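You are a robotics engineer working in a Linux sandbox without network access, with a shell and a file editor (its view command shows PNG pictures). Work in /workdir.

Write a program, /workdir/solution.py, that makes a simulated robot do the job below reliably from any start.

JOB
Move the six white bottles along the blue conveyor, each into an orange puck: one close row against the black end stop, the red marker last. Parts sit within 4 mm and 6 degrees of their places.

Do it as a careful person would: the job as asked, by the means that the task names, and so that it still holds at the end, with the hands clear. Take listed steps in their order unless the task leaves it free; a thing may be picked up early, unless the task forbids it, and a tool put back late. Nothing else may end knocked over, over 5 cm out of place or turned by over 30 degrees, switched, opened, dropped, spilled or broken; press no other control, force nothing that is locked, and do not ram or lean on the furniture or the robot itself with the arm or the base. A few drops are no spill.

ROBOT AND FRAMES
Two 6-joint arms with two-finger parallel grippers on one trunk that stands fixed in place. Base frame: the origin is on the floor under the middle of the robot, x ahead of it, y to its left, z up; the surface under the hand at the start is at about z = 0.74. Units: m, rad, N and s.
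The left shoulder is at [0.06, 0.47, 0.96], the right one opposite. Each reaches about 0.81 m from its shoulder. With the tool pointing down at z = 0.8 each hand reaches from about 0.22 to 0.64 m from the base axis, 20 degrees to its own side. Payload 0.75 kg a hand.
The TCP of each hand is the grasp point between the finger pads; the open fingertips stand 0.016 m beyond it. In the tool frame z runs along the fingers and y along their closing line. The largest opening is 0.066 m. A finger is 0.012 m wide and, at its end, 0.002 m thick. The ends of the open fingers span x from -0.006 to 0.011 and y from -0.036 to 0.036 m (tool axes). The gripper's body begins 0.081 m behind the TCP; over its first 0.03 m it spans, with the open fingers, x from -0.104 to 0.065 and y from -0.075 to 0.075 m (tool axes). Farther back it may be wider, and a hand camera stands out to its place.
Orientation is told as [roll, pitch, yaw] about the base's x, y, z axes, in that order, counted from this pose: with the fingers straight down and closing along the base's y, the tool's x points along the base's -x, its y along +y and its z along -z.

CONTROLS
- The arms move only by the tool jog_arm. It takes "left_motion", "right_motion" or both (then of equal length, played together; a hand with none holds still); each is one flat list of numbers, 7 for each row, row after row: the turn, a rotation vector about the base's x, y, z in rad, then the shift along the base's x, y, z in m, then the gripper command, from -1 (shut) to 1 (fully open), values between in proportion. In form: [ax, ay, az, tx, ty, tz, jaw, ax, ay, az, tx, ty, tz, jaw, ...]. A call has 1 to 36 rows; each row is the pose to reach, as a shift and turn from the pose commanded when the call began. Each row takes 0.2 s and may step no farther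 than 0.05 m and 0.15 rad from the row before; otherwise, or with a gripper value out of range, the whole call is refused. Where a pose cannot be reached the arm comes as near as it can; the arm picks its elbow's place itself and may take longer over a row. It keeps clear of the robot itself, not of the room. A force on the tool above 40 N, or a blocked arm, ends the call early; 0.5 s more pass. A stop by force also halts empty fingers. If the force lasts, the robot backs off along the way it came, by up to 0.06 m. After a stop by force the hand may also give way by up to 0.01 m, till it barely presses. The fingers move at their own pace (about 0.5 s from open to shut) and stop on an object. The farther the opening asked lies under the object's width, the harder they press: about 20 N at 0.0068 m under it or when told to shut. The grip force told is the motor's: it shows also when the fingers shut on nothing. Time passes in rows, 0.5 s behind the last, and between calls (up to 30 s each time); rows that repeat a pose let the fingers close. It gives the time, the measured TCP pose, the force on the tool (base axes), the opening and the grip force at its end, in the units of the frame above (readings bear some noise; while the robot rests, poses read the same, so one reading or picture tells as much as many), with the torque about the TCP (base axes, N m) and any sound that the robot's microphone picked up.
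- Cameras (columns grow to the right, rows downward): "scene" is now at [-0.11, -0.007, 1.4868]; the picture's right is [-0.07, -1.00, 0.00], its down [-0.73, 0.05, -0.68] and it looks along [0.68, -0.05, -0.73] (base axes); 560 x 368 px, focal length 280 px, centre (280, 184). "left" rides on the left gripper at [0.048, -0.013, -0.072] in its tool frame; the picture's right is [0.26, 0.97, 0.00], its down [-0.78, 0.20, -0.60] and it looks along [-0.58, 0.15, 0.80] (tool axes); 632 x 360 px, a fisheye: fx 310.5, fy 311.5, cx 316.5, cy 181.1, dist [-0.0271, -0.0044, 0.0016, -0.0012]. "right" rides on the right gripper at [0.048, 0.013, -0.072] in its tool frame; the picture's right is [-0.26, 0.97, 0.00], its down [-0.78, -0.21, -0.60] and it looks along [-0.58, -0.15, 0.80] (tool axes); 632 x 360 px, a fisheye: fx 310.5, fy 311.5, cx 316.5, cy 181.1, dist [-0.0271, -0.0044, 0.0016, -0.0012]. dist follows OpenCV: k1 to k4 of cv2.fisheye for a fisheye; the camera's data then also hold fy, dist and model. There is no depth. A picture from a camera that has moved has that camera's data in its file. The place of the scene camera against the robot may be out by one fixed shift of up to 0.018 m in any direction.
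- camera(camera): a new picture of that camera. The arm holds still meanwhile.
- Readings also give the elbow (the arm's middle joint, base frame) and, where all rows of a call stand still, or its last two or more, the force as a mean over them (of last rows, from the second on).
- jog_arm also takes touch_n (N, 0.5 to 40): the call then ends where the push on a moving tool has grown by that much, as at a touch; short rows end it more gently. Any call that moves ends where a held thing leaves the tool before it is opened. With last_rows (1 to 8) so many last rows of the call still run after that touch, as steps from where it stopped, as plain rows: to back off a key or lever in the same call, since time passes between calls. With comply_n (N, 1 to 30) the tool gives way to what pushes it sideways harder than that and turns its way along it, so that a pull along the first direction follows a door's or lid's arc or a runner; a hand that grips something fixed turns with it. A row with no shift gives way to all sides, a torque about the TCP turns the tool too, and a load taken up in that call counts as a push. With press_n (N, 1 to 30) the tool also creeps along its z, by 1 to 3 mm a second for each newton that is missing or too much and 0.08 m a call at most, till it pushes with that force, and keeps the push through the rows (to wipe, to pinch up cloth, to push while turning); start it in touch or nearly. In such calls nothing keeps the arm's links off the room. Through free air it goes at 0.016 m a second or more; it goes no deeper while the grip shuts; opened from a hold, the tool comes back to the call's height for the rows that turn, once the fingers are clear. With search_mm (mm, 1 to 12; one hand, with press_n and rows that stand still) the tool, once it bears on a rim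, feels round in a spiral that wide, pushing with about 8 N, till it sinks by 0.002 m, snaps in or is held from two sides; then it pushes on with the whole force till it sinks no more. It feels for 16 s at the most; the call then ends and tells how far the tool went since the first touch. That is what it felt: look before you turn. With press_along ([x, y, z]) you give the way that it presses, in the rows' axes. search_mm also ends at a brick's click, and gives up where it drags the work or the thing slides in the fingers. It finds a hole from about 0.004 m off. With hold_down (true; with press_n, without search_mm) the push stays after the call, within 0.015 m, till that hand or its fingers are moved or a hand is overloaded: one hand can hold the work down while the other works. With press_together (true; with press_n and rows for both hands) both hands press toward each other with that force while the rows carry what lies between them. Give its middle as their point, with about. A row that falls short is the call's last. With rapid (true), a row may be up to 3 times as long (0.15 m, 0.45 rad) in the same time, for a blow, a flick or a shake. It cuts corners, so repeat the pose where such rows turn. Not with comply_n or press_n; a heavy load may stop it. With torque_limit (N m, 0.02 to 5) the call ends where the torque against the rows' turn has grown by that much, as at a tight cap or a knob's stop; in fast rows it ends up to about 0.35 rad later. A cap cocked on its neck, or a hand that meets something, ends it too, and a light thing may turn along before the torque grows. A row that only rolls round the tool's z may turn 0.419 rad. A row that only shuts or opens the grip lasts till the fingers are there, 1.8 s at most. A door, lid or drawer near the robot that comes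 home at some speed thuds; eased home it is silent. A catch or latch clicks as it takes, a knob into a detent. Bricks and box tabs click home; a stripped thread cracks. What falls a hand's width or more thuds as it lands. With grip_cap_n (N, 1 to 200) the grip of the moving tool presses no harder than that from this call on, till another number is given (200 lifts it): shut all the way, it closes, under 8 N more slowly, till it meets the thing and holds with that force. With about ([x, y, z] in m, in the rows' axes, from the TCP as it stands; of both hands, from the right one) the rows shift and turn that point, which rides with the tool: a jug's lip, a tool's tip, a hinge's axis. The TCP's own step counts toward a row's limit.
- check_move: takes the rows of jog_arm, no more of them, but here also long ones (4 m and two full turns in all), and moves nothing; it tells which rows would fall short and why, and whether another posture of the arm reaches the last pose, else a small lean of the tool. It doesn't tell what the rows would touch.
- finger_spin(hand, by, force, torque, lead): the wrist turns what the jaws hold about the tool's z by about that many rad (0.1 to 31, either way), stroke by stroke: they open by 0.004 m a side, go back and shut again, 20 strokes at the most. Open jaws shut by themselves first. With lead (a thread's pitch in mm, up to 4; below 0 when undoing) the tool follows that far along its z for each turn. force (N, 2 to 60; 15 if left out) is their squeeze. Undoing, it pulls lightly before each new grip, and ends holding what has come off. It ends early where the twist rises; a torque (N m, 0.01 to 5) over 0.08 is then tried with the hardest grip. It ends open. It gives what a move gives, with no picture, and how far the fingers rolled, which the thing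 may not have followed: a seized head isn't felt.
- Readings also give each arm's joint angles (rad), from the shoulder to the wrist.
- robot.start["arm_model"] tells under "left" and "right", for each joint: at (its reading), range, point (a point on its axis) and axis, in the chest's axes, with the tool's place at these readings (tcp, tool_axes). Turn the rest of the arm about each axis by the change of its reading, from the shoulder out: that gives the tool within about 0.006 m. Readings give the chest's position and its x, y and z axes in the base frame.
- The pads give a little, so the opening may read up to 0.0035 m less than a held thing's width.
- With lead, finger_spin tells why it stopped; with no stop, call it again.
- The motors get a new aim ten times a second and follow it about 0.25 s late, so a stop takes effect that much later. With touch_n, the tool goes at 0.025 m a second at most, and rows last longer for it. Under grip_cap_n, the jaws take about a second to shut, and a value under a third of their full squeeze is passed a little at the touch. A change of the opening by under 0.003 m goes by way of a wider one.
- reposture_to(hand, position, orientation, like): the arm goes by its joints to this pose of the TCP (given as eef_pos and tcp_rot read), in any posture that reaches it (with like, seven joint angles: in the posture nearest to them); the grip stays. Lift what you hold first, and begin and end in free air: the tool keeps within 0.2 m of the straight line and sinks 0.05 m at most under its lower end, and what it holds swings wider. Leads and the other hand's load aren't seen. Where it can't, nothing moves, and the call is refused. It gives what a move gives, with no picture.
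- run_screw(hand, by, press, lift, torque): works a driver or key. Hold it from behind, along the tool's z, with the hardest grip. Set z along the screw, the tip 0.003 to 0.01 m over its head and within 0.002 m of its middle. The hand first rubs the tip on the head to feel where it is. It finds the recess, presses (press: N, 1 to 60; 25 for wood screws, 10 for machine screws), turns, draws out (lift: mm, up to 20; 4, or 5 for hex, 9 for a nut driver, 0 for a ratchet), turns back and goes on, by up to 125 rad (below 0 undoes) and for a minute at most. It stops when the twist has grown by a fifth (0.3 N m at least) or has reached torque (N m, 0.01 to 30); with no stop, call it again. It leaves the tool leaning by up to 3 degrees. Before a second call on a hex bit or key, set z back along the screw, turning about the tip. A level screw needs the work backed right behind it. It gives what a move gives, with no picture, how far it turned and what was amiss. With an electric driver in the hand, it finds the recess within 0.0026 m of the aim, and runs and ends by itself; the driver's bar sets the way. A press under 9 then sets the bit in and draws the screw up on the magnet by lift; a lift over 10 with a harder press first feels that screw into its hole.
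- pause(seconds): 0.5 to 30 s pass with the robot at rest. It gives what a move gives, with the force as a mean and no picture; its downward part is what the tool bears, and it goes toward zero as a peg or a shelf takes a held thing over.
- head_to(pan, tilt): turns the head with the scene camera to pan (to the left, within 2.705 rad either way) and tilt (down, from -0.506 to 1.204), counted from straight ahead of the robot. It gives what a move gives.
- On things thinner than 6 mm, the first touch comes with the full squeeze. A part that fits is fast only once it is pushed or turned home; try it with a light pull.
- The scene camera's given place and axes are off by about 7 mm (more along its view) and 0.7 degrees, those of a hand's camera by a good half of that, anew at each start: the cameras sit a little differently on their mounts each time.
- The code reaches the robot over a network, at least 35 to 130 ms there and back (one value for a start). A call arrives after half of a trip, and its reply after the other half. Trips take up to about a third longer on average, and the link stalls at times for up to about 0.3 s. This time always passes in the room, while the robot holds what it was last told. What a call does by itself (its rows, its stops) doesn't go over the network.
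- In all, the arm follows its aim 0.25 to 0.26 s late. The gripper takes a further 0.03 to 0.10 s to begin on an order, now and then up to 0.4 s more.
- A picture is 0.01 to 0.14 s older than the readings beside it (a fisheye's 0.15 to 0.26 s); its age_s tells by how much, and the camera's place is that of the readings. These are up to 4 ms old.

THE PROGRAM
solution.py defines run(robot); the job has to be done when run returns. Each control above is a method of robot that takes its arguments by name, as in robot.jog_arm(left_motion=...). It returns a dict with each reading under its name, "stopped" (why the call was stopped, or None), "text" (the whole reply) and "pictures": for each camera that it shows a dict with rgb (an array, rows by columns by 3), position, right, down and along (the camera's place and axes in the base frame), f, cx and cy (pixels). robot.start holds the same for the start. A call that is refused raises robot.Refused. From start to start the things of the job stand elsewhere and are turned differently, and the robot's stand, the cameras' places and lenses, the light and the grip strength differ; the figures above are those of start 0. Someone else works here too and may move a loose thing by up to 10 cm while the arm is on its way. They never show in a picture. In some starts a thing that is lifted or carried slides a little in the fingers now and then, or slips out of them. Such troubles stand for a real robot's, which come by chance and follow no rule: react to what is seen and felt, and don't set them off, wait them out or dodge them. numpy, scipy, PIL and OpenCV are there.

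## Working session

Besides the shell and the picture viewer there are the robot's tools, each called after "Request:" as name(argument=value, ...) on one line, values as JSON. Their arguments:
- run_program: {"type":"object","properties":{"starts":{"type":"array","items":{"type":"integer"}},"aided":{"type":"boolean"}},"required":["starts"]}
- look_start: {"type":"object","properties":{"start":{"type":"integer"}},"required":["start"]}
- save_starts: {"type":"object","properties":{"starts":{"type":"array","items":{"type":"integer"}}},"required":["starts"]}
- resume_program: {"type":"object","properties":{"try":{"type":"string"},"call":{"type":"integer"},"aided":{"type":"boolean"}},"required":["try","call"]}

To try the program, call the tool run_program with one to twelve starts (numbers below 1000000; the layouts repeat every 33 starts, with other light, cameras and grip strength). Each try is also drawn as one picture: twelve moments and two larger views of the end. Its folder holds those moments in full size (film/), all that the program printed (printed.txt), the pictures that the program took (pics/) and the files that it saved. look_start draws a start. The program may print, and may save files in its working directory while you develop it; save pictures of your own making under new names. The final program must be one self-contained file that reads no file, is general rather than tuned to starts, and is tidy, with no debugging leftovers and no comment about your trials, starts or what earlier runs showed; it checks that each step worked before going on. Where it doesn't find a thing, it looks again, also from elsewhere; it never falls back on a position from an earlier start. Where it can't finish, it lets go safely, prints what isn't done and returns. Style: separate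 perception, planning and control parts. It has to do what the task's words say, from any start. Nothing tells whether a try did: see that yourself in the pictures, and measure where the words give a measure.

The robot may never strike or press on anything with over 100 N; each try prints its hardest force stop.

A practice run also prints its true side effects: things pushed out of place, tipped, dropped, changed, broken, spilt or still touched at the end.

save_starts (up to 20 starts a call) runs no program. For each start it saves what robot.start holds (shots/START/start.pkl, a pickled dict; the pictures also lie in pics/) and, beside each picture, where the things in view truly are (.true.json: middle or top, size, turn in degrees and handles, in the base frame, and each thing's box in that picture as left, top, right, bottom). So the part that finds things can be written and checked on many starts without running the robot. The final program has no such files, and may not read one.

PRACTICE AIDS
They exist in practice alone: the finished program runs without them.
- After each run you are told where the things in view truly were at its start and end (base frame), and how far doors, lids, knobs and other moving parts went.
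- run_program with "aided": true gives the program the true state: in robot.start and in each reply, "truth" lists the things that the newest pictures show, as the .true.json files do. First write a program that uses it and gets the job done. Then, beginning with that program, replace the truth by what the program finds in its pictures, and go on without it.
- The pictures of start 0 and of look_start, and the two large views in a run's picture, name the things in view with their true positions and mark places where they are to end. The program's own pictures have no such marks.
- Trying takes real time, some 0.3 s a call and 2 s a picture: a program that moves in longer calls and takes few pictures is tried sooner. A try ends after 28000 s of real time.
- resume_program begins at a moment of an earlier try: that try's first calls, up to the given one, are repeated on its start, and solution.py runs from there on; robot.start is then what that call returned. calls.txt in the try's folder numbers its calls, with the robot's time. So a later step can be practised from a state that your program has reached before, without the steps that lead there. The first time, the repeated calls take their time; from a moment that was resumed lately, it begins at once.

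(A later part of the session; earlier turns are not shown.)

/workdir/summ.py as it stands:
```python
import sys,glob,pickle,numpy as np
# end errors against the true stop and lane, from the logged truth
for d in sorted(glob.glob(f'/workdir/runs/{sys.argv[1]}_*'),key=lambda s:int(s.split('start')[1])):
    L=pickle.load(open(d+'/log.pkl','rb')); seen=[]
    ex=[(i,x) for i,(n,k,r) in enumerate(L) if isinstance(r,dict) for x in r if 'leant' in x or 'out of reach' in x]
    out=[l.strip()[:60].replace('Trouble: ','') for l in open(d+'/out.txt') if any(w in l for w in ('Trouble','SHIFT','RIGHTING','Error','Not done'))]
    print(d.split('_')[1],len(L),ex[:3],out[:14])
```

```bash
cd /workdir && sed -n 461,900p src/b_percep.py
```

```text
    def own_pose(self, thing, state=None):
        change = self.values(thing.name, state)
        return thing.base.turned(change[3:], thing.pivot).shifted(change[:3])

    def pose(self, thing, state=None):
        pose = self.own_pose(thing, state)
        return self.tool(thing.holder, state) @ pose if thing.holder else pose

    def eye(self, camera, picture, state=None):
        errors = self.values(camera, state)[-6:]
        mount = picture.given_pose if camera == "scene" else self.mounts[camera]
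        mount = mount.turned(errors[3:], mount.p).shifted(errors[:3])
        return mount if camera == "scene" else self.tool(camera, state) @ mount

    def known(self):
        return [thing for thing in self.things if thing.base is not None]

    def loose(self):
        return [thing for thing in self.known() if not thing.holder and not thing.fallen]

    def standing(self):
        return [thing for thing in self.loose() if not thing.missing]

    def middle(self, thing):
        return self.pose(thing) @ (UP * HEIGHT[thing.kind] / 2)

    def put(self, thing, pose, doubt):
        thing.base, thing.pivot, thing.holder = pose, pose @ (UP * HEIGHT.get(thing.kind, 0.0) / 2), None
        thing.missing = thing.fallen = False
        self.belief.restart(thing.name, doubt)

    def attach(self, thing, hand, grip, doubt):
        self.put(thing, grip, doubt)
        thing.pivot, thing.holder, thing.upset = PAD, hand, False

    def floor(self, point):
        """The height of the belt or the table under a point."""
        across, along, _ = self.lane(point)
        return BELT_Z if abs(across) < RAIL_INNER and 0 < along < BELT_LENGTH else TABLE_Z

    def lose(self, thing):
        """Take in that a thing may have fallen from where it was."""
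        foot = self.pose(thing).p
        self.put(thing, Pose((*foot[:2], self.floor(foot))), sliding(0.02))
        thing.missing = thing.upset = True

    def doubt(self, thing, sigma):
        self.belief.loosen(thing.name, sigma)

    def distrust(self, thing):
        """Take in that a thing may not stand as it is thought to."""
        self.doubt(thing, TUMBLED_DOUBT / 2 if thing.fallen else sliding(0.005))
        thing.upset = True

    def load(self):
        return next((thing for thing in self.things if thing.holder), None)

    def bottle_in(self, puck):
        return next((bottle for bottle in self.standing() if bottle.kind == "bottle"
                     and length(self.pose(bottle).p - self.pose(puck).p - UP * PUCK_FLOOR) < 0.008), None)

    def in_puck(self, foot):
        return any(sideways(self.pose(puck).p - foot) < 0.015 for puck in self.standing() if puck.kind == "puck")

    def place_on(self, anchor, point):
        """A function that gives a point of the anchor, as the estimate of that improves."""
        return lambda: self.pose(anchor) @ point

    def lane(self, point):
        """A point in the belt's frame: across, upstream of the stop, and up."""
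        return self.pose(self.belt).inverse() @ point

    def nest(self, bottle, puck):
        """Take in that the bottle is in the puck, which has gone along with it."""
        self.doubt(puck, sliding(0.03))
        (inner, inner_rows), (outer, outer_rows) = self.foot_rows(bottle), self.foot_rows(puck)
        self.belief.take((inner_rows - outer_rows)[:2] / 0.0007, (outer - inner)[:2] / 0.0007)

    def push_row(self, row, foot):
        """Take in that something has been slid to the foot, pushing the row ahead of it."""
        along = max(self.lane(foot)[1], (2 * len(row) + 1) * PUCK_RADIUS)
        for puck in reversed(row):
            along -= 2 * PUCK_RADIUS
            excess = self.lane(self.pose(puck).p)[1] - along
            if excess < 0.0012:
                return
            for thing in filter(None, (puck, self.bottle_in(puck))):
                self.belief.mean[self.belief.block[thing.name][:3]] -= excess * self.pose(self.belt).R[:, 1]
                self.doubt(thing, sliding(0.001 + 0.05 * excess))

    # Reading a picture.

    def prepare(self, camera, picture):
        self.belief.restart("bias", np.ones(len(EDGE_SHIFT)))
        self.belief.loosen(camera, SCENE_DRIFT if camera == "scene" else ARM_DRIFT)
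        if camera != "scene":
            self.joints[camera] = inverse(camera, picture.given_pose @ self.mounts[camera].inverse())

    def observe_fingers(self, hand, picture):
        """Learn from the open fingers how the camera sits on the hand."""
        self.prepare(hand, picture)
        self.fit(hand, picture, [hand], (36, 24, 12, 6, 3, 3))

    def observe(self, camera, picture):
        """Update the estimate; afterwards each thing tells whether it was confirmed or is missing."""
        self.prepare(camera, picture)
        if self.belt.base is None:
            pose = detect_belt(picture, self.eye(camera, picture))
            if pose is None:
                return
            self.put(self.belt, pose, np.array([0.015, 0.015, 0, 0, 0, 0.02]))
            self.fit(camera, picture, [self.belt], (8, 5, 3, 2))
        for thing in self.standing():
            self.doubt(thing, THING_DRIFT)
        for thing in filter(lambda thing: thing.fallen, self.things):
            self.doubt(thing, TUMBLED_DOUBT / 10)
        if camera in HANDS and camera not in self.aligned:
            if not self.align(camera, picture):
                return
        else:
            self.match(camera, picture, self.sightings(camera, picture), self.loose())
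            self.refine(camera, picture, [self.belt], self.known())
        eye = self.eye(camera, picture)
        for thing in reversed(self.standing()):
            if not thing.confirmed and not (thing.kind == "puck" and self.bottle_in(thing)):
                screens = self.screens(camera, [self.belt] + [other for other in self.known() if other is not thing])
                thing.missing = absent(picture, eye, thing.kind, self.pose(thing).p, partial(self.hidden, screens, eye))
        self.adopt(camera, picture)

    def observe_load(self, thing, picture):
        """Measure how a thing sits in the fingers; if it has slid far, try out where it may have got to."""
        hand, grip = thing.holder, self.own_pose(thing)
        self.doubt(thing, held_doubt(0.0003, 0.004))
        self.belief.loosen_along(thing.name, np.r_[0.003 * grip.R[:, 2], 0, 0, 0])
        self.observe(hand, picture)
        if thing.clear():
            return
        guesses = [grip.shifted(-slide * grip.R[:, 2]).turned((0, swing, 0), PAD)
                   for slide in (0.0, 0.005, 0.009, 0.013) for swing in np.radians([0, -10, 10, -20, 20, -32, 32, -45, 45, -60, 60])]
        self.try_out(thing, hand, picture, [partial(self.attach, thing, hand, guess, held_doubt(0.003, 0.09)) for guess in guesses])

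    def locate(self, thing, hand, picture):
        """Search a picture for a thing that may lie any way. One close view settles that it stands, two how it lies."""
        eye, belt = self.eye(hand, picture), self.pose(self.belt)
        others = [other for other in self.known() if other is not thing and not other.missing]
        near, far = self.screens(hand, [self.belt]), self.screens(hand, others)
        region = belt @ np.vstack([grid((-0.46 if z < -0.02 else -0.07, 0.05), (-0.28, BELT_LENGTH + 0.2), z, 0.005)
                                   for z in np.arange(TABLE_Z - BELT_Z + 0.015, 0.09, 0.011)])

        def taken(points):
            return self.hidden(near, eye, points) | self.hidden(far, eye, 2 * points - eye.p)

        def suppose(pose):
            self.put(thing, pose, TUMBLED_DOUBT)
            self.belief.loosen_along(thing.name, np.r_[0.1 * (pose.p - eye.p), 0, 0, 0])

        def suppose_flat(middle, way):
            middle = eye.p + (middle - eye.p) * (self.floor(middle) + PUCK_HEIGHT / 2 - eye.p[2]) / (middle[2] - eye.p[2])
            self.put(thing, along_axis(middle - way * PUCK_HEIGHT / 2, way), TUMBLED_DOUBT * (1, 1, 0.1, 0.03, 0.03, 0))

        thing.upset = True
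        former = [] if thing.missing else [self.pose(thing)]
        guesses = [partial(self.doubt, thing, TUMBLED_DOUBT / 4)] if former else []
        poses = former + detect_tumbled(picture, eye, thing.kind, region, taken)
        if thing.kind == "puck":
            middles = spread_out([pose @ (UP * PUCK_HEIGHT / 2) for pose in poses], 0.02)[:3]
            guesses += [partial(suppose_flat, middle, way) for middle in middles for way in (UP, -UP)]
            poses = [along_axis(middle - way * PUCK_HEIGHT / 2, way) for middle in middles for way in directions(36)]
        if not self.try_out(thing, hand, picture, guesses + [partial(suppose, pose) for pose in poses], 28):
            if thing.fallen and thing.shown > 28 and not thing.confirmed:
                self.lose(thing)
            return
        pose = self.pose(thing)
        thing.upset = length(self.middle(thing) - eye.p) > 0.28
        height = pose.p[2] - self.floor(pose.p)
        if thing.kind == "bottle" and self.in_puck(pose.p):
            height -= PUCK_FLOOR
        if pose.lean() < 0.14 and abs(height) < 0.006:
            self.put(thing, Pose(pose.p - height * UP), sliding(0.004))
            self.refine(hand, picture, [], [thing])
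        else:
            thing.fallen = True
            thing.upset |= not any(length(pose.p - old.p) < 0.012 and length(pose.R[:, 2] - old.R[:, 2]) < 0.2 for old in former)

    def try_out(self, thing, hand, picture, guesses, least_support=0):
        """Fit a thing's outline from each of the guesses, which set its estimate, and keep the best. Whether any fits."""
        earlier, belief, trials = dict(vars(thing)), self.belief.save(), []
        for guess in guesses:
            guess()
            self.refine(hand, picture, [], [thing], (24, 24, 16, 12, 8, 4, 2.5, 2.5))
            pose = self.pose(thing)
            if thing.clear() and thing.support >= least_support and lowest(thing.kind, pose.p, pose.R[:, 2]) > TABLE_Z - 0.008:
                trials.append((thing.support - FAIR_SHARE * thing.shown, dict(vars(thing)), self.belief.save()))
            self.belief.restore(belief)
        _, state, belief = max(trials, key=lambda trial: trial[0], default=(0, earlier, belief))
        vars(thing).update(state)
        self.belief.restore(belief)
        return bool(trials)

    def refine(self, camera, picture, fixed, things, reaches=(16, 8, 4, 2.5, 2.5)):
        """Fit the outlines of the things, leaving out those that the picture does not confirm."""
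        before = self.belief.save()
        while True:
            support = self.fit(camera, picture, fixed + things, reaches)
            for thing in fixed + things:
                thing.shown, thing.support = support.get(thing, (0, 0))
                least = max(14, (CLEAR_SHARE if thing.upset else FAIR_SHARE) * thing.shown)
                thing.confirmed = thing.support >= least and not self.mistaken(thing)
                thing.missing &= not thing.confirmed
            if all(thing.confirmed or not thing.support for thing in things):
                return
            self.belief.restore(before)
            things = [thing for thing in things if thing.confirmed]
            if not fixed + things:
                return

    def mistaken(self, thing):
        """Whether a thing that is being sought has been put where another of its kind is."""
        return (thing.missing or thing.upset) and any(
            other.kind == thing.kind and not other.unaccounted() and length(self.middle(other) - self.middle(thing)) < 0.02
            for other in self.things)

    def twist_rows(self, pose_under, keys, state):
        """A pose, and how it moves with the state: 6 x n, as a twist about the origin."""
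        pose, rows = pose_under(state), np.zeros((6, len(state)))
        for at in np.concatenate([self.belief.block[key] for key in keys if key]):
            trial = state.copy()
            trial[at] += 1e-6
            moved = pose_under(trial)
            skew = moved.R @ pose.R.T
            spin = np.array([skew[2, 1], skew[0, 2], skew[1, 0]]) / 1e-6
            rows[:, at] = np.r_[(moved.p - pose.p) / 1e-6 - np.cross(spin, pose.p), spin]
        return pose, rows

    def eye_rows(self, camera, picture, state):
        return self.twist_rows(lambda trial: self.eye(camera, picture, trial), [camera], state)

    def owner_rows(self, owner, state):
        if owner in HANDS:
            return self.twist_rows(lambda trial: self.tool(owner, trial), [owner], state)
        return self.twist_rows(lambda trial: self.pose(owner, trial), [owner.name, owner.holder], state)

    def foot_rows(self, thing):
        pose, rows = self.owner_rows(thing, self.belief.mean)
        return pose.p, rows[:3] + np.cross(rows[3:].T, pose.p).T

    def screens(self, camera, things):
        """The solids that can stand in a camera's way, with their poses."""
        found = [(self.pose(thing), solid) for thing in things for solid in SOLIDS[thing.kind]]
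        for hand in HANDS:
            upper, fore, _ = links(hand, self.joints[hand])
            tool = self.tool(hand)
            if hand != camera:
                found += zip((upper, fore, tool), ARM_SOLIDS)
            for side, solids in FINGER_SOLIDS.items():
                found += [(tool @ Pose((0, side * self.opening[hand] / 2, 0)), solid) for solid in solids]
        return [(pose.inverse(), solid) for pose, solid in found]

    @staticmethod
    def hidden(screens, eye, points):
        blocked = np.zeros(len(points), bool)
        for to_own, solid in screens:
            blocked |= solid.blocks(to_own @ eye.p, to_own @ points)
        return blocked

    def sightings(self, camera, picture, slack=0.0):
        """Rough places of the standing things that the picture shows, if the belt is no more than the slack off."""
        eye, belt = self.eye(camera, picture), self.pose(self.belt)
        hidden = partial(self.hidden, self.screens(camera, [self.belt] + [thing for thing in self.things if thing.holder]), eye)
        table = belt @ grid((-0.46, slack - 0.045), (-0.16, BELT_LENGTH + 0.14), TABLE_Z - BELT_Z, 0.004)
        lane = belt @ grid((-0.021 - slack, 0.022 + slack), (0.0, BELT_LENGTH + 0.03), 0.0, 0.003)
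        return [Sighting(kind, spot, picture.project(eye.inverse() @ (spot + UP * TEMPLATE_MIDDLE[kind])))
                for kind in TEMPLATES for spots in (table, lane) for spot in detect(picture, eye, kind, spots, hidden)]

    def pairings(self, camera, picture, sightings, things):
        """Each thing with each sighting that may be it."""
        view, found = self.eye_rows(camera, picture, self.belief.mean), []
        for thing in things:
            near = [seen for seen in sightings
                    if seen.kind == thing.kind and np.all(np.abs(seen.foot - self.pose(thing).p) < (0.12, 0.12, 0.02))]
            if near:
                pixel, rows, noise = self.expected(thing, picture, view)
                spread = np.linalg.inv(rows @ self.belief.cov @ rows.T + noise ** 2 * np.eye(2))
                found += [Pairing((seen.pixel - pixel) @ spread @ (seen.pixel - pixel), thing, seen, rows / noise,
                                  (seen.pixel - pixel) / noise) for seen in near]
        return found

    def match(self, camera, picture, sightings, things, first=None):
        """Move the estimate to the sightings, the plainest first. Gives how well they agree."""
        score = 0.0
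        while True:
            likely = [first] if first else [pair for pair in self.pairings(camera, picture, sightings, things) if pair.surprise < 12]
            if not likely:
                return score
            pair, first = min(likely, key=lambda pair: pair.surprise + 4 * (pair.thing.kind == "bottle")), None
            self.belief.take(pair.rows, pair.misfit)
            things = [thing for thing in things if thing is not pair.thing]
            sightings = [seen for seen in sightings if seen is not pair.sighting]
            score += 1 - pair.surprise / 30

    def align(self, hand, picture):
        """Tie a hand's camera to what the scene camera has shown, trying each way to pair the things off."""
        sightings, before, trials = self.sightings(hand, picture, 0.08), self.belief.save(), []
        for first in self.pairings(hand, picture, sightings, self.loose()):
            if first.surprise < 25:
                trials.append((self.match(hand, picture, sightings, self.loose(), first), self.belief.save()))
                self.belief.restore(before)
        if trials:
            self.belief.restore(max(trials, key=lambda trial: trial[0])[1])
            self.refine(hand, picture, [self.belt], self.known())
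            confirmed = sum(thing.confirmed for thing in self.known())
            if self.belt.confirmed and confirmed >= max(3, len(sightings) / 2):
                self.aligned.add(hand)
                return True
        self.belief.restore(before)
        return False

    def adopt(self, camera, picture):
        """Take each sighting that no confirmed thing explains for a new or moved thing, if its outline fits."""
        for kind, spot, pixel in self.sightings(camera, picture):
            if kind == "bottle" and self.in_puck(spot):
                spot = spot + UP * PUCK_FLOOR
            thing = self.candidate(kind, spot)
            if thing is None:
                continue
            earlier, belief = dict(vars(thing)), self.belief.save()
            self.put(thing, Pose(spot), sliding(0.05))
            now, rows, noise = self.expected(thing, picture, self.eye_rows(camera, picture, self.belief.mean))
            self.belief.take(rows / noise, (pixel - now) / noise)
            self.refine(camera, picture, [], [thing])
            if not (thing.confirmed and self.has_room(thing, self.pose(thing).p, 0.005)):
                vars(thing).update(earlier)
                self.belief.restore(belief)

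    def candidate(self, kind, spot):
        """The thing that an unexplained sighting would be: one close by, a missing one, a new one, or one out of sight."""
        def rank(thing):
            if thing.base is None:
                return 2.0
            distance = length(self.pose(thing).p - spot)
            return distance + (0 if distance < 0.03 else 1 if thing.missing else 3 if distance < 0.12 else 9)

        best = min((thing for thing in self.things if thing.kind == kind and not (thing.confirmed or thing.holder or thing.fallen)),
                   key=rank, default=None)
        return best if best and rank(best) < 9 and self.has_room(best, spot, 0.012) else None

    def has_room(self, thing, foot, slack):
        """Whether a thing could stand at the foot, given the rails and the other things."""
        radius = SHAPES[thing.kind][0][0]
        across, _, height = self.lane(foot)
        if height > -0.02 and abs(across) > RAIL_INNER - radius + slack:
            return False
        if any(other.fallen and length(self.middle(other) - foot - UP * HEIGHT[thing.kind] / 2) < 0.03 for other in self.things):
            return False
        for other in self.standing():
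            offset = self.pose(other).p - foot
            nested = {thing.kind, other.kind} == {"puck", "bottle"} and sideways(offset) < 0.002 + slack
            if other is not thing and not nested and abs(offset[2]) < 0.02 and sideways(offset) < radius + SHAPES[other.kind][0][0] - slack:
                return False
        return True

    def expected(self, thing, picture, view):
        """Where the picture should show a thing's middle, how that moves with the state, and its noise."""
        eye, eye_rows = view
        pose, rows = self.owner_rows(thing, self.belief.mean)
        point = pose @ (UP * TEMPLATE_MIDDLE[thing.kind])
        seen = eye.inverse() @ point
        slope = picture.gradient(seen[None])[0] @ eye.R.T
        rows = np.hstack([slope, np.cross(point, slope)]) @ (rows - eye_rows)
        return picture.project(seen), rows, 1.0 + 0.003 * picture.focal[0] / length(seen)

    def edges(self, camera, picture, owners, state, widest):
        """Look for the owners' outlines near where the state puts them."""
        eye, eye_rows = self.eye_rows(camera, picture, state)
        to_camera = eye.inverse()
        parts = []
        for owner in owners:
            pose, rows = self.owner_rows(owner, state)
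            outlines = (finger_outlines(self.opening[owner]) if owner in HANDS
                        else OUTLINES[owner.kind](pose.inverse() @ eye.p))
            parts += [(owner, outline, pose, rows - eye_rows, pose @ outline.points) for outline in outlines]
        if not parts:
            return []
        everything = np.vstack([part[4] for part in parts])
        shown = picture.contains(picture.project(to_camera @ everything), 6)
        if owners != [camera]:
            present = [self.belt] + [thing for thing in self.known() if not thing.missing]
            kept, self.belief.mean = self.belief.mean, state
            shown[shown] = ~self.hidden(self.screens(camera, present), eye, everything[shown])
            self.belief.mean = kept
        found = []
        for (owner, outline, pose, twist, points), use in zip(parts, np.split(shown, np.cumsum([len(p[4]) for p in parts]))):
            if not use.any():
                continue
            points, seen = points[use], to_camera @ points[use]
            pixels, slope = picture.project(seen), picture.gradient(seen) @ eye.R.T
            tangents = unit(np.einsum("nij,nj->ni", slope, outline.tangents[use] @ pose.R.T))
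            normals = tangents[:, ::-1] * (1, -1)
            normals *= np.sign(np.einsum("ni,nij,nj->n", normals, slope, outline.outward[use] @ pose.R.T))[:, None]
            pull = np.einsum("ni,nij->nj", normals, slope)
            rows = np.hstack([pull, np.cross(points, pull)]) @ twist
            bias = self.belief.block["bias"][list(EDGE_SHIFT).index(outline.name)]
            rows[:, bias] = np.hypot(0.3, 0.0002 * length(pull))
            pixels = pixels + normals * (EDGE_SHIFT[outline.name] + rows[:, bias] * state[bias])[:, None]
            spread = np.sqrt(np.maximum(np.sum(rows @ self.belief.cov * rows, axis=1), 0))
            misfit, contrast = picture.find_edges(outline.channel, pixels, normals, np.minimum(3 * spread + 2.5, widest))
            found.append(Edges(owner, outline.name, rows, misfit, contrast > EDGE_CONTRAST[outline.channel],
                               length(pull), pixels, normals))
        return found

    def fit(self, camera, picture, owners, reaches):
        """Fit the outlines to the picture, coarse to fine. Gives each owner's shown and agreeing points."""
        state, cov, found = self.belief.mean.copy(), self.belief.cov, []
        for reach in reaches:
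            found = self.edges(camera, picture, owners, state, reach)
            if not found:
                return {}
            rows = np.vstack([part.rows for part in found])
            misfit = np.concatenate([part.misfit for part in found])
            sharp = np.concatenate([part.sharp for part in found])
            noise = np.concatenate([np.hypot(0.4, 0.00025 * part.scale) for part in found])
            crowd = np.concatenate([np.full(len(part.sharp), max(1.0, part.sharp.sum() / 4)) for part in found])
            target, left = misfit + rows @ (state - self.belief.mean), np.zeros(len(misfit))
            for _ in range(4):
                weight = sharp / (noise * np.sqrt(crowd) * (1 + (left / np.maximum(2 * noise, reach / 3)) ** 2))
                state, cov = self.belief.solve(rows * weight[:, None], target * weight)
                left = target - rows @ (state - self.belief.mean)
        self.belief.mean, self.belief.cov = state, cov
        agreeing = sharp & (np.abs(left) < 1.0 + 2 * noise)
        support = {}
        for part, good in zip(found, np.split(agreeing, np.cumsum([len(part.sharp) for part in found]))):
            shown, count = support.get(part.owner, (0, 0))
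            support[part.owner] = shown + len(good), count + good.sum()
        return support
```

Request:
run_program(starts=[45,46,47,48,49,50,51,52,67,71,73,74], aided=true)

```text
start 45: the program ran to its end; ended at 582 s after 314 calls; force stops 0; side effects: none; picture: runs/022_start45/film.png
truly, at the start (base frame, m): orange puck middle [0.294, -0.204, 0.754], turned -94.0 degrees; white bottle middle [0.567, 0.135, 0.85], turned -62.0 degrees; orange puck middle [0.439, -0.115, 0.754], turned -64.0 degrees; white bottle middle [0.564, 0.187, 0.85], turned -53.0 degrees; orange puck middle [0.327, -0.079, 0.754], turned 39.0 degrees; white bottle middle [0.566, 0.239, 0.85], turned -60.0 degrees; orange puck middle [0.446, -0.037, 0.754], turned 178.0 degrees; white bottle middle [0.564, 0.291, 0.85], turned -112.0 degrees; orange puck middle [0.453, 0.048, 0.754], turned 117.0 degrees; white bottle middle [0.565, 0.343, 0.85], turned -90.0 degrees; orange puck middle [0.467, 0.16, 0.754], turned -90.0 degrees; white bottle middle [0.567, 0.395, 0.85], turned -61.0 degrees; red lot marker middle [0.274, 0.158, 0.788], turned 122.0 degrees; leaflet middle [0.765, 0.093, 0.873], turned -85.0 degrees
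truly, at the end (base frame, m): orange puck middle [0.565, -0.365, 0.816], turned -72.0 degrees; white bottle middle [0.564, -0.366, 0.856], turned -131.0 degrees; orange puck middle [0.565, -0.264, 0.816], turned -56.0 degrees; white bottle middle [0.565, -0.314, 0.856], turned -115.0 degrees; orange puck middle [0.565, -0.314, 0.816], turned 32.0 degrees; white bottle middle [0.566, -0.264, 0.856], turned -131.0 degrees; orange puck middle [0.566, -0.213, 0.816], turned 83.0 degrees; white bottle middle [0.565, -0.214, 0.856], turned -142.0 degrees; orange puck middle [0.565, -0.162, 0.816], turned 28.0 degrees; white bottle middle [0.566, -0.162, 0.856], turned -153.0 degrees; orange puck middle [0.564, -0.113, 0.816], turned -145.0 degrees; white bottle middle [0.564, -0.113, 0.856], turned -110.0 degrees; red lot marker middle [0.565, -0.063, 0.85], turned 59.0 degrees
done

start 46: the program ran to its end; ended at 611 s after 316 calls; force stops 0; side effects: none; picture: runs/022_start46/film.png
truly, at the start (base frame, m): orange puck middle [0.325, -0.205, 0.754], turned 139.0 degrees; white bottle middle [0.564, 0.132, 0.85], turned 132.0 degrees; orange puck middle [0.336, -0.042, 0.754], turned -104.0 degrees; white bottle middle [0.558, 0.204, 0.85], turned 105.0 degrees; orange puck middle [0.442, -0.027, 0.754], turned -2.0 degrees; white bottle middle [0.566, 0.289, 0.85], turned -60.0 degrees; orange puck middle [0.433, 0.041, 0.754], turned -86.0 degrees; white bottle middle [0.564, 0.341, 0.85], turned -112.0 degrees; orange puck middle [0.336, 0.049, 0.754], turned 12.0 degrees; white bottle middle [0.565, 0.393, 0.85], turned -90.0 degrees; orange puck middle [0.432, 0.13, 0.754], turned 95.0 degrees; white bottle middle [0.567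, 0.445, 0.85], turned -61.0 degrees; red lot marker middle [0.329, 0.198, 0.788], turned -131.0 degrees
truly, at the end (base frame, m): orange puck middle [0.566, -0.314, 0.816], turned 173.0 degrees; white bottle middle [0.565, -0.315, 0.856], turned 66.0 degrees; orange puck middle [0.566, -0.264, 0.816], turned -108.0 degrees; white bottle middle [0.566, -0.264, 0.856], turned 34.0 degrees; orange puck middle [0.565, -0.214, 0.816], turned -98.0 degrees; white bottle middle [0.565, -0.214, 0.856], turned -144.0 degrees; orange puck middle [0.566, -0.114, 0.816], turned -99.0 degrees; white bottle middle [0.564, -0.165, 0.856], turned -164.0 degrees; orange puck middle [0.564, -0.164, 0.816], turned -94.0 degrees; white bottle middle [0.566, -0.115, 0.856], turned -154.0 degrees; orange puck middle [0.564, -0.064, 0.816], turned 97.0 degrees; white bottle middle [0.565, -0.065, 0.856], turned -154.0 degrees; red lot marker middle [0.566, -0.015, 0.85], turned -100.0 degrees
done

start 47: the program ran to its end; ended at 543 s after 282 calls; force stops 0; side effects: none; picture: runs/022_start47/film.png
truly, at the start (base frame, m): orange puck middle [0.386, -0.409, 0.754], turned 133.0 degrees; white bottle middle [0.56, 0.011, 0.85], turned -52.0 degrees; orange puck middle [0.403, -0.319, 0.754], turned -163.0 degrees; white bottle middle [0.559, 0.072, 0.85], turned -163.0 degrees; orange puck middle [0.457, -0.166, 0.754], turned -1.0 degrees; white bottle middle [0.566, 0.139, 0.85], turned -60.0 degrees; orange puck middle [0.363, 0.013, 0.754], turned -85.0 degrees; white bottle middle [0.564, 0.191, 0.85], turned -112.0 degrees; orange puck middle [0.499, -0.073, 0.754], turned -66.0 degrees; white bottle middle [0.565, 0.243, 0.85],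 turned -90.0 degrees; orange puck middle [0.466, 0.089, 0.754], turned -77.0 degrees; white bottle middle [0.567, 0.295, 0.85], turned -61.0 degrees; red lot marker middle [0.351, 0.146, 0.788], turned -53.0 degrees
truly, at the end (base frame, m): orange puck middle [0.567, -0.465, 0.816], turned -163.0 degrees; white bottle middle [0.567, -0.466, 0.856], turned -116.0 degrees; orange puck middle [0.565, -0.414, 0.816], turned -141.0 degrees; white bottle middle [0.566, -0.415, 0.856], turned 124.0 degrees; orange puck middle [0.566, -0.365, 0.816], turned 32.0 degrees; white bottle middle [0.566, -0.365, 0.856], turned -132.0 degrees; orange puck middle [0.566, -0.315, 0.816], turned 180.0 degrees; white bottle middle [0.565, -0.315, 0.856], turned 177.0 degrees; orange puck middle [0.565, -0.263, 0.816], turned -105.0 degrees; white bottle middle [0.565, -0.263, 0.856], turned -137.0 degrees; orange puck middle [0.566, -0.213, 0.816], turned -155.0 degrees; white bottle middle [0.565, -0.214, 0.856], turned -117.0 degrees; red lot marker middle [0.566, -0.163, 0.85], turned -117.0 degrees
done

start 48: the program ran to its end; ended at 582 s after 322 calls; force stops 0; side effects: none; picture: runs/022_start48/film.png
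truly, at the start (base frame, m): orange puck middle [0.414, -0.268, 0.754], turned 166.0 degrees; white bottle middle [0.567, 0.135, 0.85], turned -62.0 degrees; orange puck middle [0.477, -0.17, 0.754], turned 33.0 degrees; white bottle middle [0.564, 0.187, 0.85], turned -53.0 degrees; orange puck middle [0.501, -0.072, 0.754], turned -38.0 degrees; white bottle middle [0.566, 0.239, 0.85], turned -60.0 degrees; orange puck middle [0.415, 0.0, 0.754], turned 85.0 degrees; white bottle middle [0.564, 0.291, 0.85], turned -112.0 degrees; orange puck middle [0.502, 0.059, 0.754], turned -68.0 degrees; white bottle middle [0.565, 0.343, 0.85], turned -90.0 degrees; orange puck middle [0.335, 0.058, 0.754], turned 159.0 degrees; white bottle middle [0.567, 0.395, 0.85], turned -61.0 degrees; red lot marker middle [0.482, 0.189, 0.788], turned -154.0 degrees
truly, at the end (base frame, m): orange puck middle [0.564, -0.365, 0.816], turned -150.0 degrees; white bottle middle [0.565, -0.365, 0.856], turned -117.0 degrees; orange puck middle [0.565, -0.315, 0.816], turned 85.0 degrees; white bottle middle [0.564, -0.315, 0.856], turned -106.0 degrees; orange puck middle [0.564, -0.163, 0.816], turned -105.0 degrees; white bottle middle [0.564, -0.265, 0.856], turned -103.0 degrees; orange puck middle [0.564, -0.265, 0.816], turned -5.0 degrees; white bottle middle [0.564, -0.214, 0.856], turned -158.0 degrees; orange puck middle [0.565, -0.113, 0.816], turned -115.0 degrees; white bottle middle [0.564, -0.164, 0.856], turned -150.0 degrees; orange puck middle [0.564, -0.214, 0.816], turned 58.0 degrees; white bottle middle [0.564, -0.114, 0.856], turned -116.0 degrees; red lot marker middle [0.566, -0.063, 0.85], turned 143.0 degrees
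done

start 49: the program ran to its end; ended at 621 s after 356 calls; force stops 0; side effects: none; picture: runs/022_start49/film.png
truly, at the start (base frame, m): orange puck middle [0.452, -0.264, 0.754], turned 116.0 degrees; white bottle middle [0.567, 0.135, 0.85], turned -62.0 degrees; orange puck middle [0.355, -0.189, 0.754], turned 154.0 degrees; white bottle middle [0.564, 0.187, 0.85], turned -53.0 degrees; orange puck middle [0.45, -0.109, 0.754], turned -4.0 degrees; white bottle middle [0.566, 0.239, 0.85], turned -60.0 degrees; orange puck middle [0.309, -0.053, 0.754], turned -153.0 degrees; white bottle middle [0.564, 0.291, 0.85], turned -112.0 degrees; orange puck middle [0.407, 0.079, 0.754], turned 100.0 degrees; white bottle middle [0.565, 0.343, 0.85], turned -90.0 degrees; orange puck middle [0.443, 0.279, 0.754], turned 174.0 degrees; white bottle middle [0.567, 0.395, 0.85], turned -61.0 degrees; red lot marker middle [0.333, 0.247, 0.788], turned -83.0 degrees
truly, at the end (base frame, m): orange puck middle [0.565, -0.314, 0.816], turned 135.0 degrees; white bottle middle [0.565, -0.365, 0.856], turned -123.0 degrees; orange puck middle [0.565, -0.365, 0.816], turned -178.0 degrees; white bottle middle [0.565, -0.314, 0.856], turned -124.0 degrees; orange puck middle [0.565, -0.213, 0.816], turned 30.0 degrees; white bottle middle [0.565, -0.264, 0.856], turned -128.0 degrees; orange puck middle [0.564, -0.263, 0.816], turned -160.0 degrees; white bottle middle [0.566, -0.213, 0.856], turned 171.0 degrees; orange puck middle [0.564, -0.163, 0.816], turned 7.0 degrees; white bottle middle [0.565, -0.164, 0.856], turned -148.0 degrees; orange puck middle [0.564, -0.112, 0.816], turned 139.0 degrees; white bottle middle [0.564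, -0.113, 0.856], turned -117.0 degrees; red lot marker middle [0.565, -0.062, 0.85], turned -146.0 degrees
done

start 50: the program ran to its end; ended at 558 s after 299 calls; force stops 0; side effects: none; picture: runs/022_start50/film.png
truly, at the start (base frame, m): orange puck middle [0.354, -0.179, 0.754], turned 67.0 degrees; white bottle middle [0.568, 0.223, 0.85], turned -17.0 degrees; orange puck middle [0.43, -0.087, 0.754], turned -165.0 degrees; white bottle middle [0.564, 0.287, 0.85], turned -53.0 degrees; orange puck middle [0.437, 0.025, 0.754], turned 48.0 degrees; white bottle middle [0.566, 0.339, 0.85], turned -60.0 degrees; orange puck middle [0.315, 0.124, 0.754], turned -61.0 degrees; white bottle middle [0.564, 0.391, 0.85], turned -112.0 degrees; orange puck middle [0.504, 0.182, 0.754], turned -124.0 degrees; white bottle middle [0.565, 0.443, 0.85], turned -90.0 degrees; orange puck middle [0.467, 0.33, 0.754], turned -139.0 degrees; white bottle middle [0.567, 0.495, 0.85], turned -61.0 degrees; red lot marker middle [0.336, 0.361, 0.788], turned -67.0 degrees; leaflet middle [0.776, -0.017, 0.873], turned -79.0 degrees
truly, at the end (base frame, m): orange puck middle [0.565, -0.264, 0.816], turned 89.0 degrees; white bottle middle [0.566, -0.264, 0.856], turned -82.0 degrees; orange puck middle [0.565, -0.214, 0.816], turned -164.0 degrees; white bottle middle [0.565, -0.215, 0.856], turned -142.0 degrees; orange puck middle [0.566, -0.164, 0.816], turned -42.0 degrees; white bottle middle [0.566, -0.165, 0.856], turned -120.0 degrees; orange puck middle [0.565, -0.114, 0.816], turned -171.0 degrees; white bottle middle [0.565, -0.115, 0.856], turned -158.0 degrees; orange puck middle [0.566, -0.065, 0.816], turned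 -156.0 degrees; white bottle middle [0.565, -0.065, 0.856], turned -134.0 degrees; orange puck middle [0.566, -0.015, 0.816], turned 153.0 degrees; white bottle middle [0.566, -0.015, 0.856], turned -78.0 degrees; red lot marker middle [0.566, 0.035, 0.85], turned -122.0 degrees
done

start 51: the program ran to its end; ended at 602 s after 310 calls; force stops 0; side effects: none; picture: runs/022_start51/film.png
truly, at the start (base frame, m): orange puck middle [0.392, -0.219, 0.754], turned -67.0 degrees; white bottle middle [0.567, 0.135, 0.85], turned -62.0 degrees; orange puck middle [0.278, -0.048, 0.754], turned 49.0 degrees; white bottle middle [0.564, 0.187, 0.85], turned -53.0 degrees; orange puck middle [0.484, -0.174, 0.754], turned -85.0 degrees; white bottle middle [0.566, 0.239, 0.85], turned -60.0 degrees; orange puck middle [0.466, -0.061, 0.754], turned -172.0 degrees; white bottle middle [0.564, 0.291, 0.85], turned -112.0 degrees; orange puck middle [0.5, 0.122, 0.754], turned 134.0 degrees; white bottle middle [0.565, 0.343, 0.85], turned -90.0 degrees; orange puck middle [0.396, 0.066, 0.754], turned 48.0 degrees; white bottle middle [0.567, 0.395, 0.85], turned -61.0 degrees; red lot marker middle [0.307, 0.227, 0.788], turned 164.0 degrees
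truly, at the end (base frame, m): orange puck middle [0.565, -0.364, 0.816], turned -32.0 degrees; white bottle middle [0.565, -0.365, 0.856], turned -126.0 degrees; orange puck middle [0.565, -0.314, 0.816], turned 35.0 degrees; white bottle middle [0.565, -0.314, 0.856], turned -123.0 degrees; orange puck middle [0.565, -0.263, 0.816], turned -135.0 degrees; white bottle middle [0.565, -0.264, 0.856], turned -130.0 degrees; orange puck middle [0.566, -0.214, 0.816], turned -121.0 degrees; white bottle middle [0.566, -0.214, 0.856], turned 171.0 degrees; orange puck middle [0.565, -0.114, 0.816], turned 73.0 degrees; white bottle middle [0.565, -0.164, 0.856], turned -155.0 degrees; orange puck middle [0.565, -0.164, 0.816], turned -52.0 degrees; white bottle middle [0.565, -0.114, 0.856], turned -115.0 degrees; red lot marker middle [0.565, -0.064, 0.85], turned 101.0 degrees
done

start 52: the program ran to its end; ended at 625 s after 325 calls; force stops 0; side effects: none; picture: runs/022_start52/film.png
truly, at the start (base frame, m): orange puck middle [0.361, -0.287, 0.754], turned 57.0 degrees; white bottle middle [0.559, 0.108, 0.85], turned -66.0 degrees; orange puck middle [0.366, -0.008, 0.754], turned 76.0 degrees; white bottle middle [0.564, 0.187, 0.85], turned -53.0 degrees; orange puck middle [0.461, -0.08, 0.754], turned 84.0 degrees; white bottle middle [0.566, 0.239, 0.85], turned -60.0 degrees; orange puck middle [0.458, -0.001, 0.754], turned -173.0 degrees; white bottle middle [0.564, 0.291, 0.85], turned -112.0 degrees; orange puck middle [0.452, 0.113, 0.754], turned -112.0 degrees; white bottle middle [0.565, 0.343, 0.85], turned -90.0 degrees; orange puck middle [0.364, 0.09, 0.754], turned -11.0 degrees; white bottle middle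 [0.567, 0.395, 0.85], turned -61.0 degrees; red lot marker middle [0.42, 0.197, 0.788], turned -120.0 degrees; leaflet middle [0.755, -0.073, 0.873], turned -97.0 degrees
truly, at the end (base frame, m): orange puck middle [0.565, -0.365, 0.816], turned 101.0 degrees; white bottle middle [0.566, -0.365, 0.856], turned -134.0 degrees; orange puck middle [0.566, -0.314, 0.816], turned 66.0 degrees; white bottle middle [0.565, -0.314, 0.856], turned -121.0 degrees; orange puck middle [0.565, -0.264, 0.816], turned 124.0 degrees; white bottle middle [0.565, -0.264, 0.856], turned -138.0 degrees; orange puck middle [0.567, -0.212, 0.816], turned 93.0 degrees; white bottle middle [0.566, -0.212, 0.856], turned -159.0 degrees; orange puck middle [0.565, -0.112, 0.816], turned -141.0 degrees; white bottle middle [0.566, -0.163, 0.856], turned -145.0 degrees; orange puck middle [0.565, -0.162, 0.816], turned -114.0 degrees; white bottle middle [0.565, -0.112, 0.856], turned -106.0 degrees; red lot marker middle [0.565, -0.063, 0.85], turned -180.0 degrees
done

start 67: the program ran to its end; ended at 615 s after 342 calls; force stops 0; side effects: none; picture: runs/022_start67/film.png
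truly, at the start (base frame, m): orange puck middle [0.406, -0.251, 0.754], turned -39.0 degrees; white bottle middle [0.617, 0.185, 0.85], turned -62.0 degrees; orange puck middle [0.426, -0.167, 0.754], turned -19.0 degrees; white bottle middle [0.614, 0.237, 0.85], turned -53.0 degrees; orange puck middle [0.445, -0.036, 0.754], turned -7.0 degrees; white bottle middle [0.616, 0.289, 0.85], turned -60.0 degrees; orange puck middle [0.534, 0.03, 0.754], turned 135.0 degrees; white bottle middle [0.614, 0.341, 0.85], turned -112.0 degrees; orange puck middle [0.486, 0.13, 0.754], turned 41.0 degrees; white bottle middle [0.615, 0.393, 0.85], turned -90.0 degrees; orange puck middle [0.386, 0.091, 0.754], turned -94.0 degrees; white bottle middle [0.617, 0.445, 0.85], turned -61.0 degrees; red lot marker middle [0.409, 0.254, 0.788], turned 175.0 degrees
truly, at the end (base frame, m): orange puck middle [0.616, -0.314, 0.816], turned 5.0 degrees; white bottle middle [0.615, -0.315, 0.856], turned -104.0 degrees; orange puck middle [0.615, -0.264, 0.816], turned -96.0 degrees; white bottle middle [0.615, -0.265, 0.856], turned -156.0 degrees; orange puck middle [0.615, -0.215, 0.816], turned -5.0 degrees; white bottle middle [0.615, -0.216, 0.856], turned -91.0 degrees; orange puck middle [0.614, -0.113, 0.816], turned 114.0 degrees; white bottle middle [0.614, -0.164, 0.856], turned 157.0 degrees; orange puck middle [0.614, -0.064, 0.816], turned -5.0 degrees; white bottle middle [0.614, -0.114, 0.856], turned -155.0 degrees; orange puck middle [0.614, -0.163, 0.816], turned -135.0 degrees; white bottle middle [0.613, -0.064, 0.856], turned -130.0 degrees; red lot marker middle [0.615, -0.014, 0.85], turned -165.0 degrees
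done

start 71: the program ran to its end; ended at 658 s after 358 calls; force stops 0; side effects: none; picture: runs/022_start71/film.png
truly, at the start (base frame, m): orange puck middle [0.328, -0.246, 0.754], turned 24.0 degrees; white bottle middle [0.567, 0.135, 0.85], turned -62.0 degrees; orange puck middle [0.493, -0.184, 0.754], turned -81.0 degrees; white bottle middle [0.564, 0.187, 0.85], turned -53.0 degrees; orange puck middle [0.341, 0.045, 0.754], turned -147.0 degrees; white bottle middle [0.566, 0.239, 0.85], turned -60.0 degrees; orange puck middle [0.415, -0.08, 0.754], turned -114.0 degrees; white bottle middle [0.564, 0.291, 0.85], turned -112.0 degrees; orange puck middle [0.497, 0.041, 0.754], turned -73.0 degrees; white bottle middle [0.565, 0.343, 0.85], turned -90.0 degrees; orange puck middle [0.419, 0.178, 0.754], turned 20.0 degrees; white bottle middle [0.567, 0.395, 0.85], turned -61.0 degrees; red lot marker middle [0.451, 0.257, 0.788], turned -172.0 degrees
truly, at the end (base frame, m): orange puck middle [0.565, -0.365, 0.816], turned 58.0 degrees; white bottle middle [0.565, -0.366, 0.856], turned -113.0 degrees; orange puck middle [0.565, -0.314, 0.816], turned -124.0 degrees; white bottle middle [0.565, -0.314, 0.856], turned -92.0 degrees; orange puck middle [0.565, -0.214, 0.816], turned 109.0 degrees; white bottle middle [0.565, -0.264, 0.856], turned -99.0 degrees; orange puck middle [0.565, -0.264, 0.816], turned -119.0 degrees; white bottle middle [0.565, -0.214, 0.856], turned -153.0 degrees; orange puck middle [0.565, -0.164, 0.816], turned 151.0 degrees; white bottle middle [0.565, -0.164, 0.856], turned -128.0 degrees; orange puck middle [0.566, -0.113, 0.816], turned -93.0 degrees; white bottle middle [0.566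, -0.114, 0.856], turned -115.0 degrees; red lot marker middle [0.565, -0.063, 0.85], turned 124.0 degrees
done

start 73: the program ran to its end; ended at 595 s after 325 calls; force stops 0; side effects: none; picture: runs/022_start73/film.png
truly, at the start (base frame, m): orange puck middle [0.386, -0.332, 0.754], turned 92.0 degrees; white bottle middle [0.567, 0.135, 0.85], turned -62.0 degrees; orange puck middle [0.458, -0.214, 0.754], turned 91.0 degrees; white bottle middle [0.564, 0.187, 0.85], turned -53.0 degrees; orange puck middle [0.289, -0.042, 0.754], turned 173.0 degrees; white bottle middle [0.566, 0.239, 0.85], turned -60.0 degrees; orange puck middle [0.49, -0.045, 0.754], turned 103.0 degrees; white bottle middle [0.564, 0.291, 0.85], turned -112.0 degrees; orange puck middle [0.442, 0.037, 0.754], turned 79.0 degrees; white bottle middle [0.565, 0.343, 0.85], turned -90.0 degrees; orange puck middle [0.425, 0.159, 0.754], turned -98.0 degrees; white bottle middle [0.567, 0.395, 0.85], turned -61.0 degrees; red lot marker middle [0.44, 0.282, 0.788], turned -133.0 degrees
truly, at the end (base frame, m): orange puck middle [0.566, -0.365, 0.816], turned 144.0 degrees; white bottle middle [0.566, -0.366, 0.856], turned -121.0 degrees; orange puck middle [0.565, -0.316, 0.816], turned 127.0 degrees; white bottle middle [0.566, -0.316, 0.856], turned -113.0 degrees; orange puck middle [0.566, -0.265, 0.816], turned 164.0 degrees; white bottle middle [0.566, -0.265, 0.856], turned -136.0 degrees; orange puck middle [0.565, -0.215, 0.816], turned 45.0 degrees; white bottle middle [0.565, -0.215, 0.856], turned -150.0 degrees; orange puck middle [0.565, -0.163, 0.816], turned -10.0 degrees; white bottle middle [0.565, -0.164, 0.856], turned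 -145.0 degrees; orange puck middle [0.565, -0.114, 0.816], turned -126.0 degrees; white bottle middle [0.565, -0.115, 0.856], turned -103.0 degrees; red lot marker middle [0.564, -0.064, 0.85], turned 158.0 degrees
done

start 74: the program ran to its end; ended at 610 s after 314 calls; force stops 0; side effects: none; picture: runs/022_start74/film.png
truly, at the start (base frame, m): orange puck middle [0.474, -0.22, 0.754], turned -69.0 degrees; white bottle middle [0.617, 0.185, 0.85], turned -62.0 degrees; orange puck middle [0.334, -0.026, 0.754], turned -94.0 degrees; white bottle middle [0.614, 0.237, 0.85], turned -53.0 degrees; orange puck middle [0.425, -0.082, 0.754], turned 76.0 degrees; white bottle middle [0.616, 0.289, 0.85], turned -60.0 degrees; orange puck middle [0.484, 0.049, 0.754], turned 43.0 degrees; white bottle middle [0.614, 0.341, 0.85], turned -112.0 degrees; orange puck middle [0.402, 0.145, 0.754], turned 165.0 degrees; white bottle middle [0.615, 0.393, 0.85], turned -90.0 degrees; orange puck middle [0.428, 0.317, 0.754], turned -144.0 degrees; white bottle middle [0.623, 0.465, 0.85], turned -81.0 degrees; red lot marker middle [0.522, 0.192, 0.788], turned 36.0 degrees
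truly, at the end (base frame, m): orange puck middle [0.614, -0.314, 0.816], turned -22.0 degrees; white bottle middle [0.615, -0.314, 0.856], turned -106.0 degrees; orange puck middle [0.614, -0.264, 0.816], turned -108.0 degrees; white bottle middle [0.615, -0.264, 0.856], turned -138.0 degrees; orange puck middle [0.614, -0.214, 0.816], turned 75.0 degrees; white bottle middle [0.615, -0.214, 0.856], turned -129.0 degrees; orange puck middle [0.614, -0.164, 0.816], turned -37.0 degrees; white bottle middle [0.614, -0.165, 0.856], turned -166.0 degrees; orange puck middle [0.614, -0.114, 0.816], turned 104.0 degrees; white bottle middle [0.614, -0.114, 0.856], turned -173.0 degrees; orange puck middle [0.614, -0.065, 0.816], turned -153.0 degrees; white bottle middle [0.615, -0.065, 0.856], turned -172.0 degrees; red lot marker middle [0.614, -0.014, 0.85], turned 47.0 degrees
done
```

```bash
cd /workdir && python3 summ.py 022; ls runs/022_start49; python3 t28.py runs/022_start49 2>&1 | tail -3
```

```text
start45 315 [] []
start46 317 [] []
start47 283 [] []
start48 323 [] ['puck 6 is not where it was']
start49 357 [] ["335 SHIFT bottle 6 ('right', 0.06)"]
start50 300 [] ['puck 1 is not where it was']
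start51 311 [] []
start52 326 [] []
start67 343 [] ['the right arm stopped in row 10 (right hand): the h', 'puck 1 is not where it was', 'the left arm stopped in row 8 (left hand): the held']
start71 359 [] ['puck 5 is not where it was', 'the left arm stopped in row 11 (left hand): the hel']
start73 326 [] []
start74 315 [] []
calls.txt
film
film.png
log.pkl
out.txt
pics
printed.txt
solution.py
    def rundir(run): return sorted(glob.glob(f'/workdir/runs/{run}*'),key=len)[0]
                            ~~~~~~~~~~~~~~~~~~~~~~~~~~~~~~~~~~~~~~~~~~~~~~~~~~^^^
IndexError: list index out of range
```

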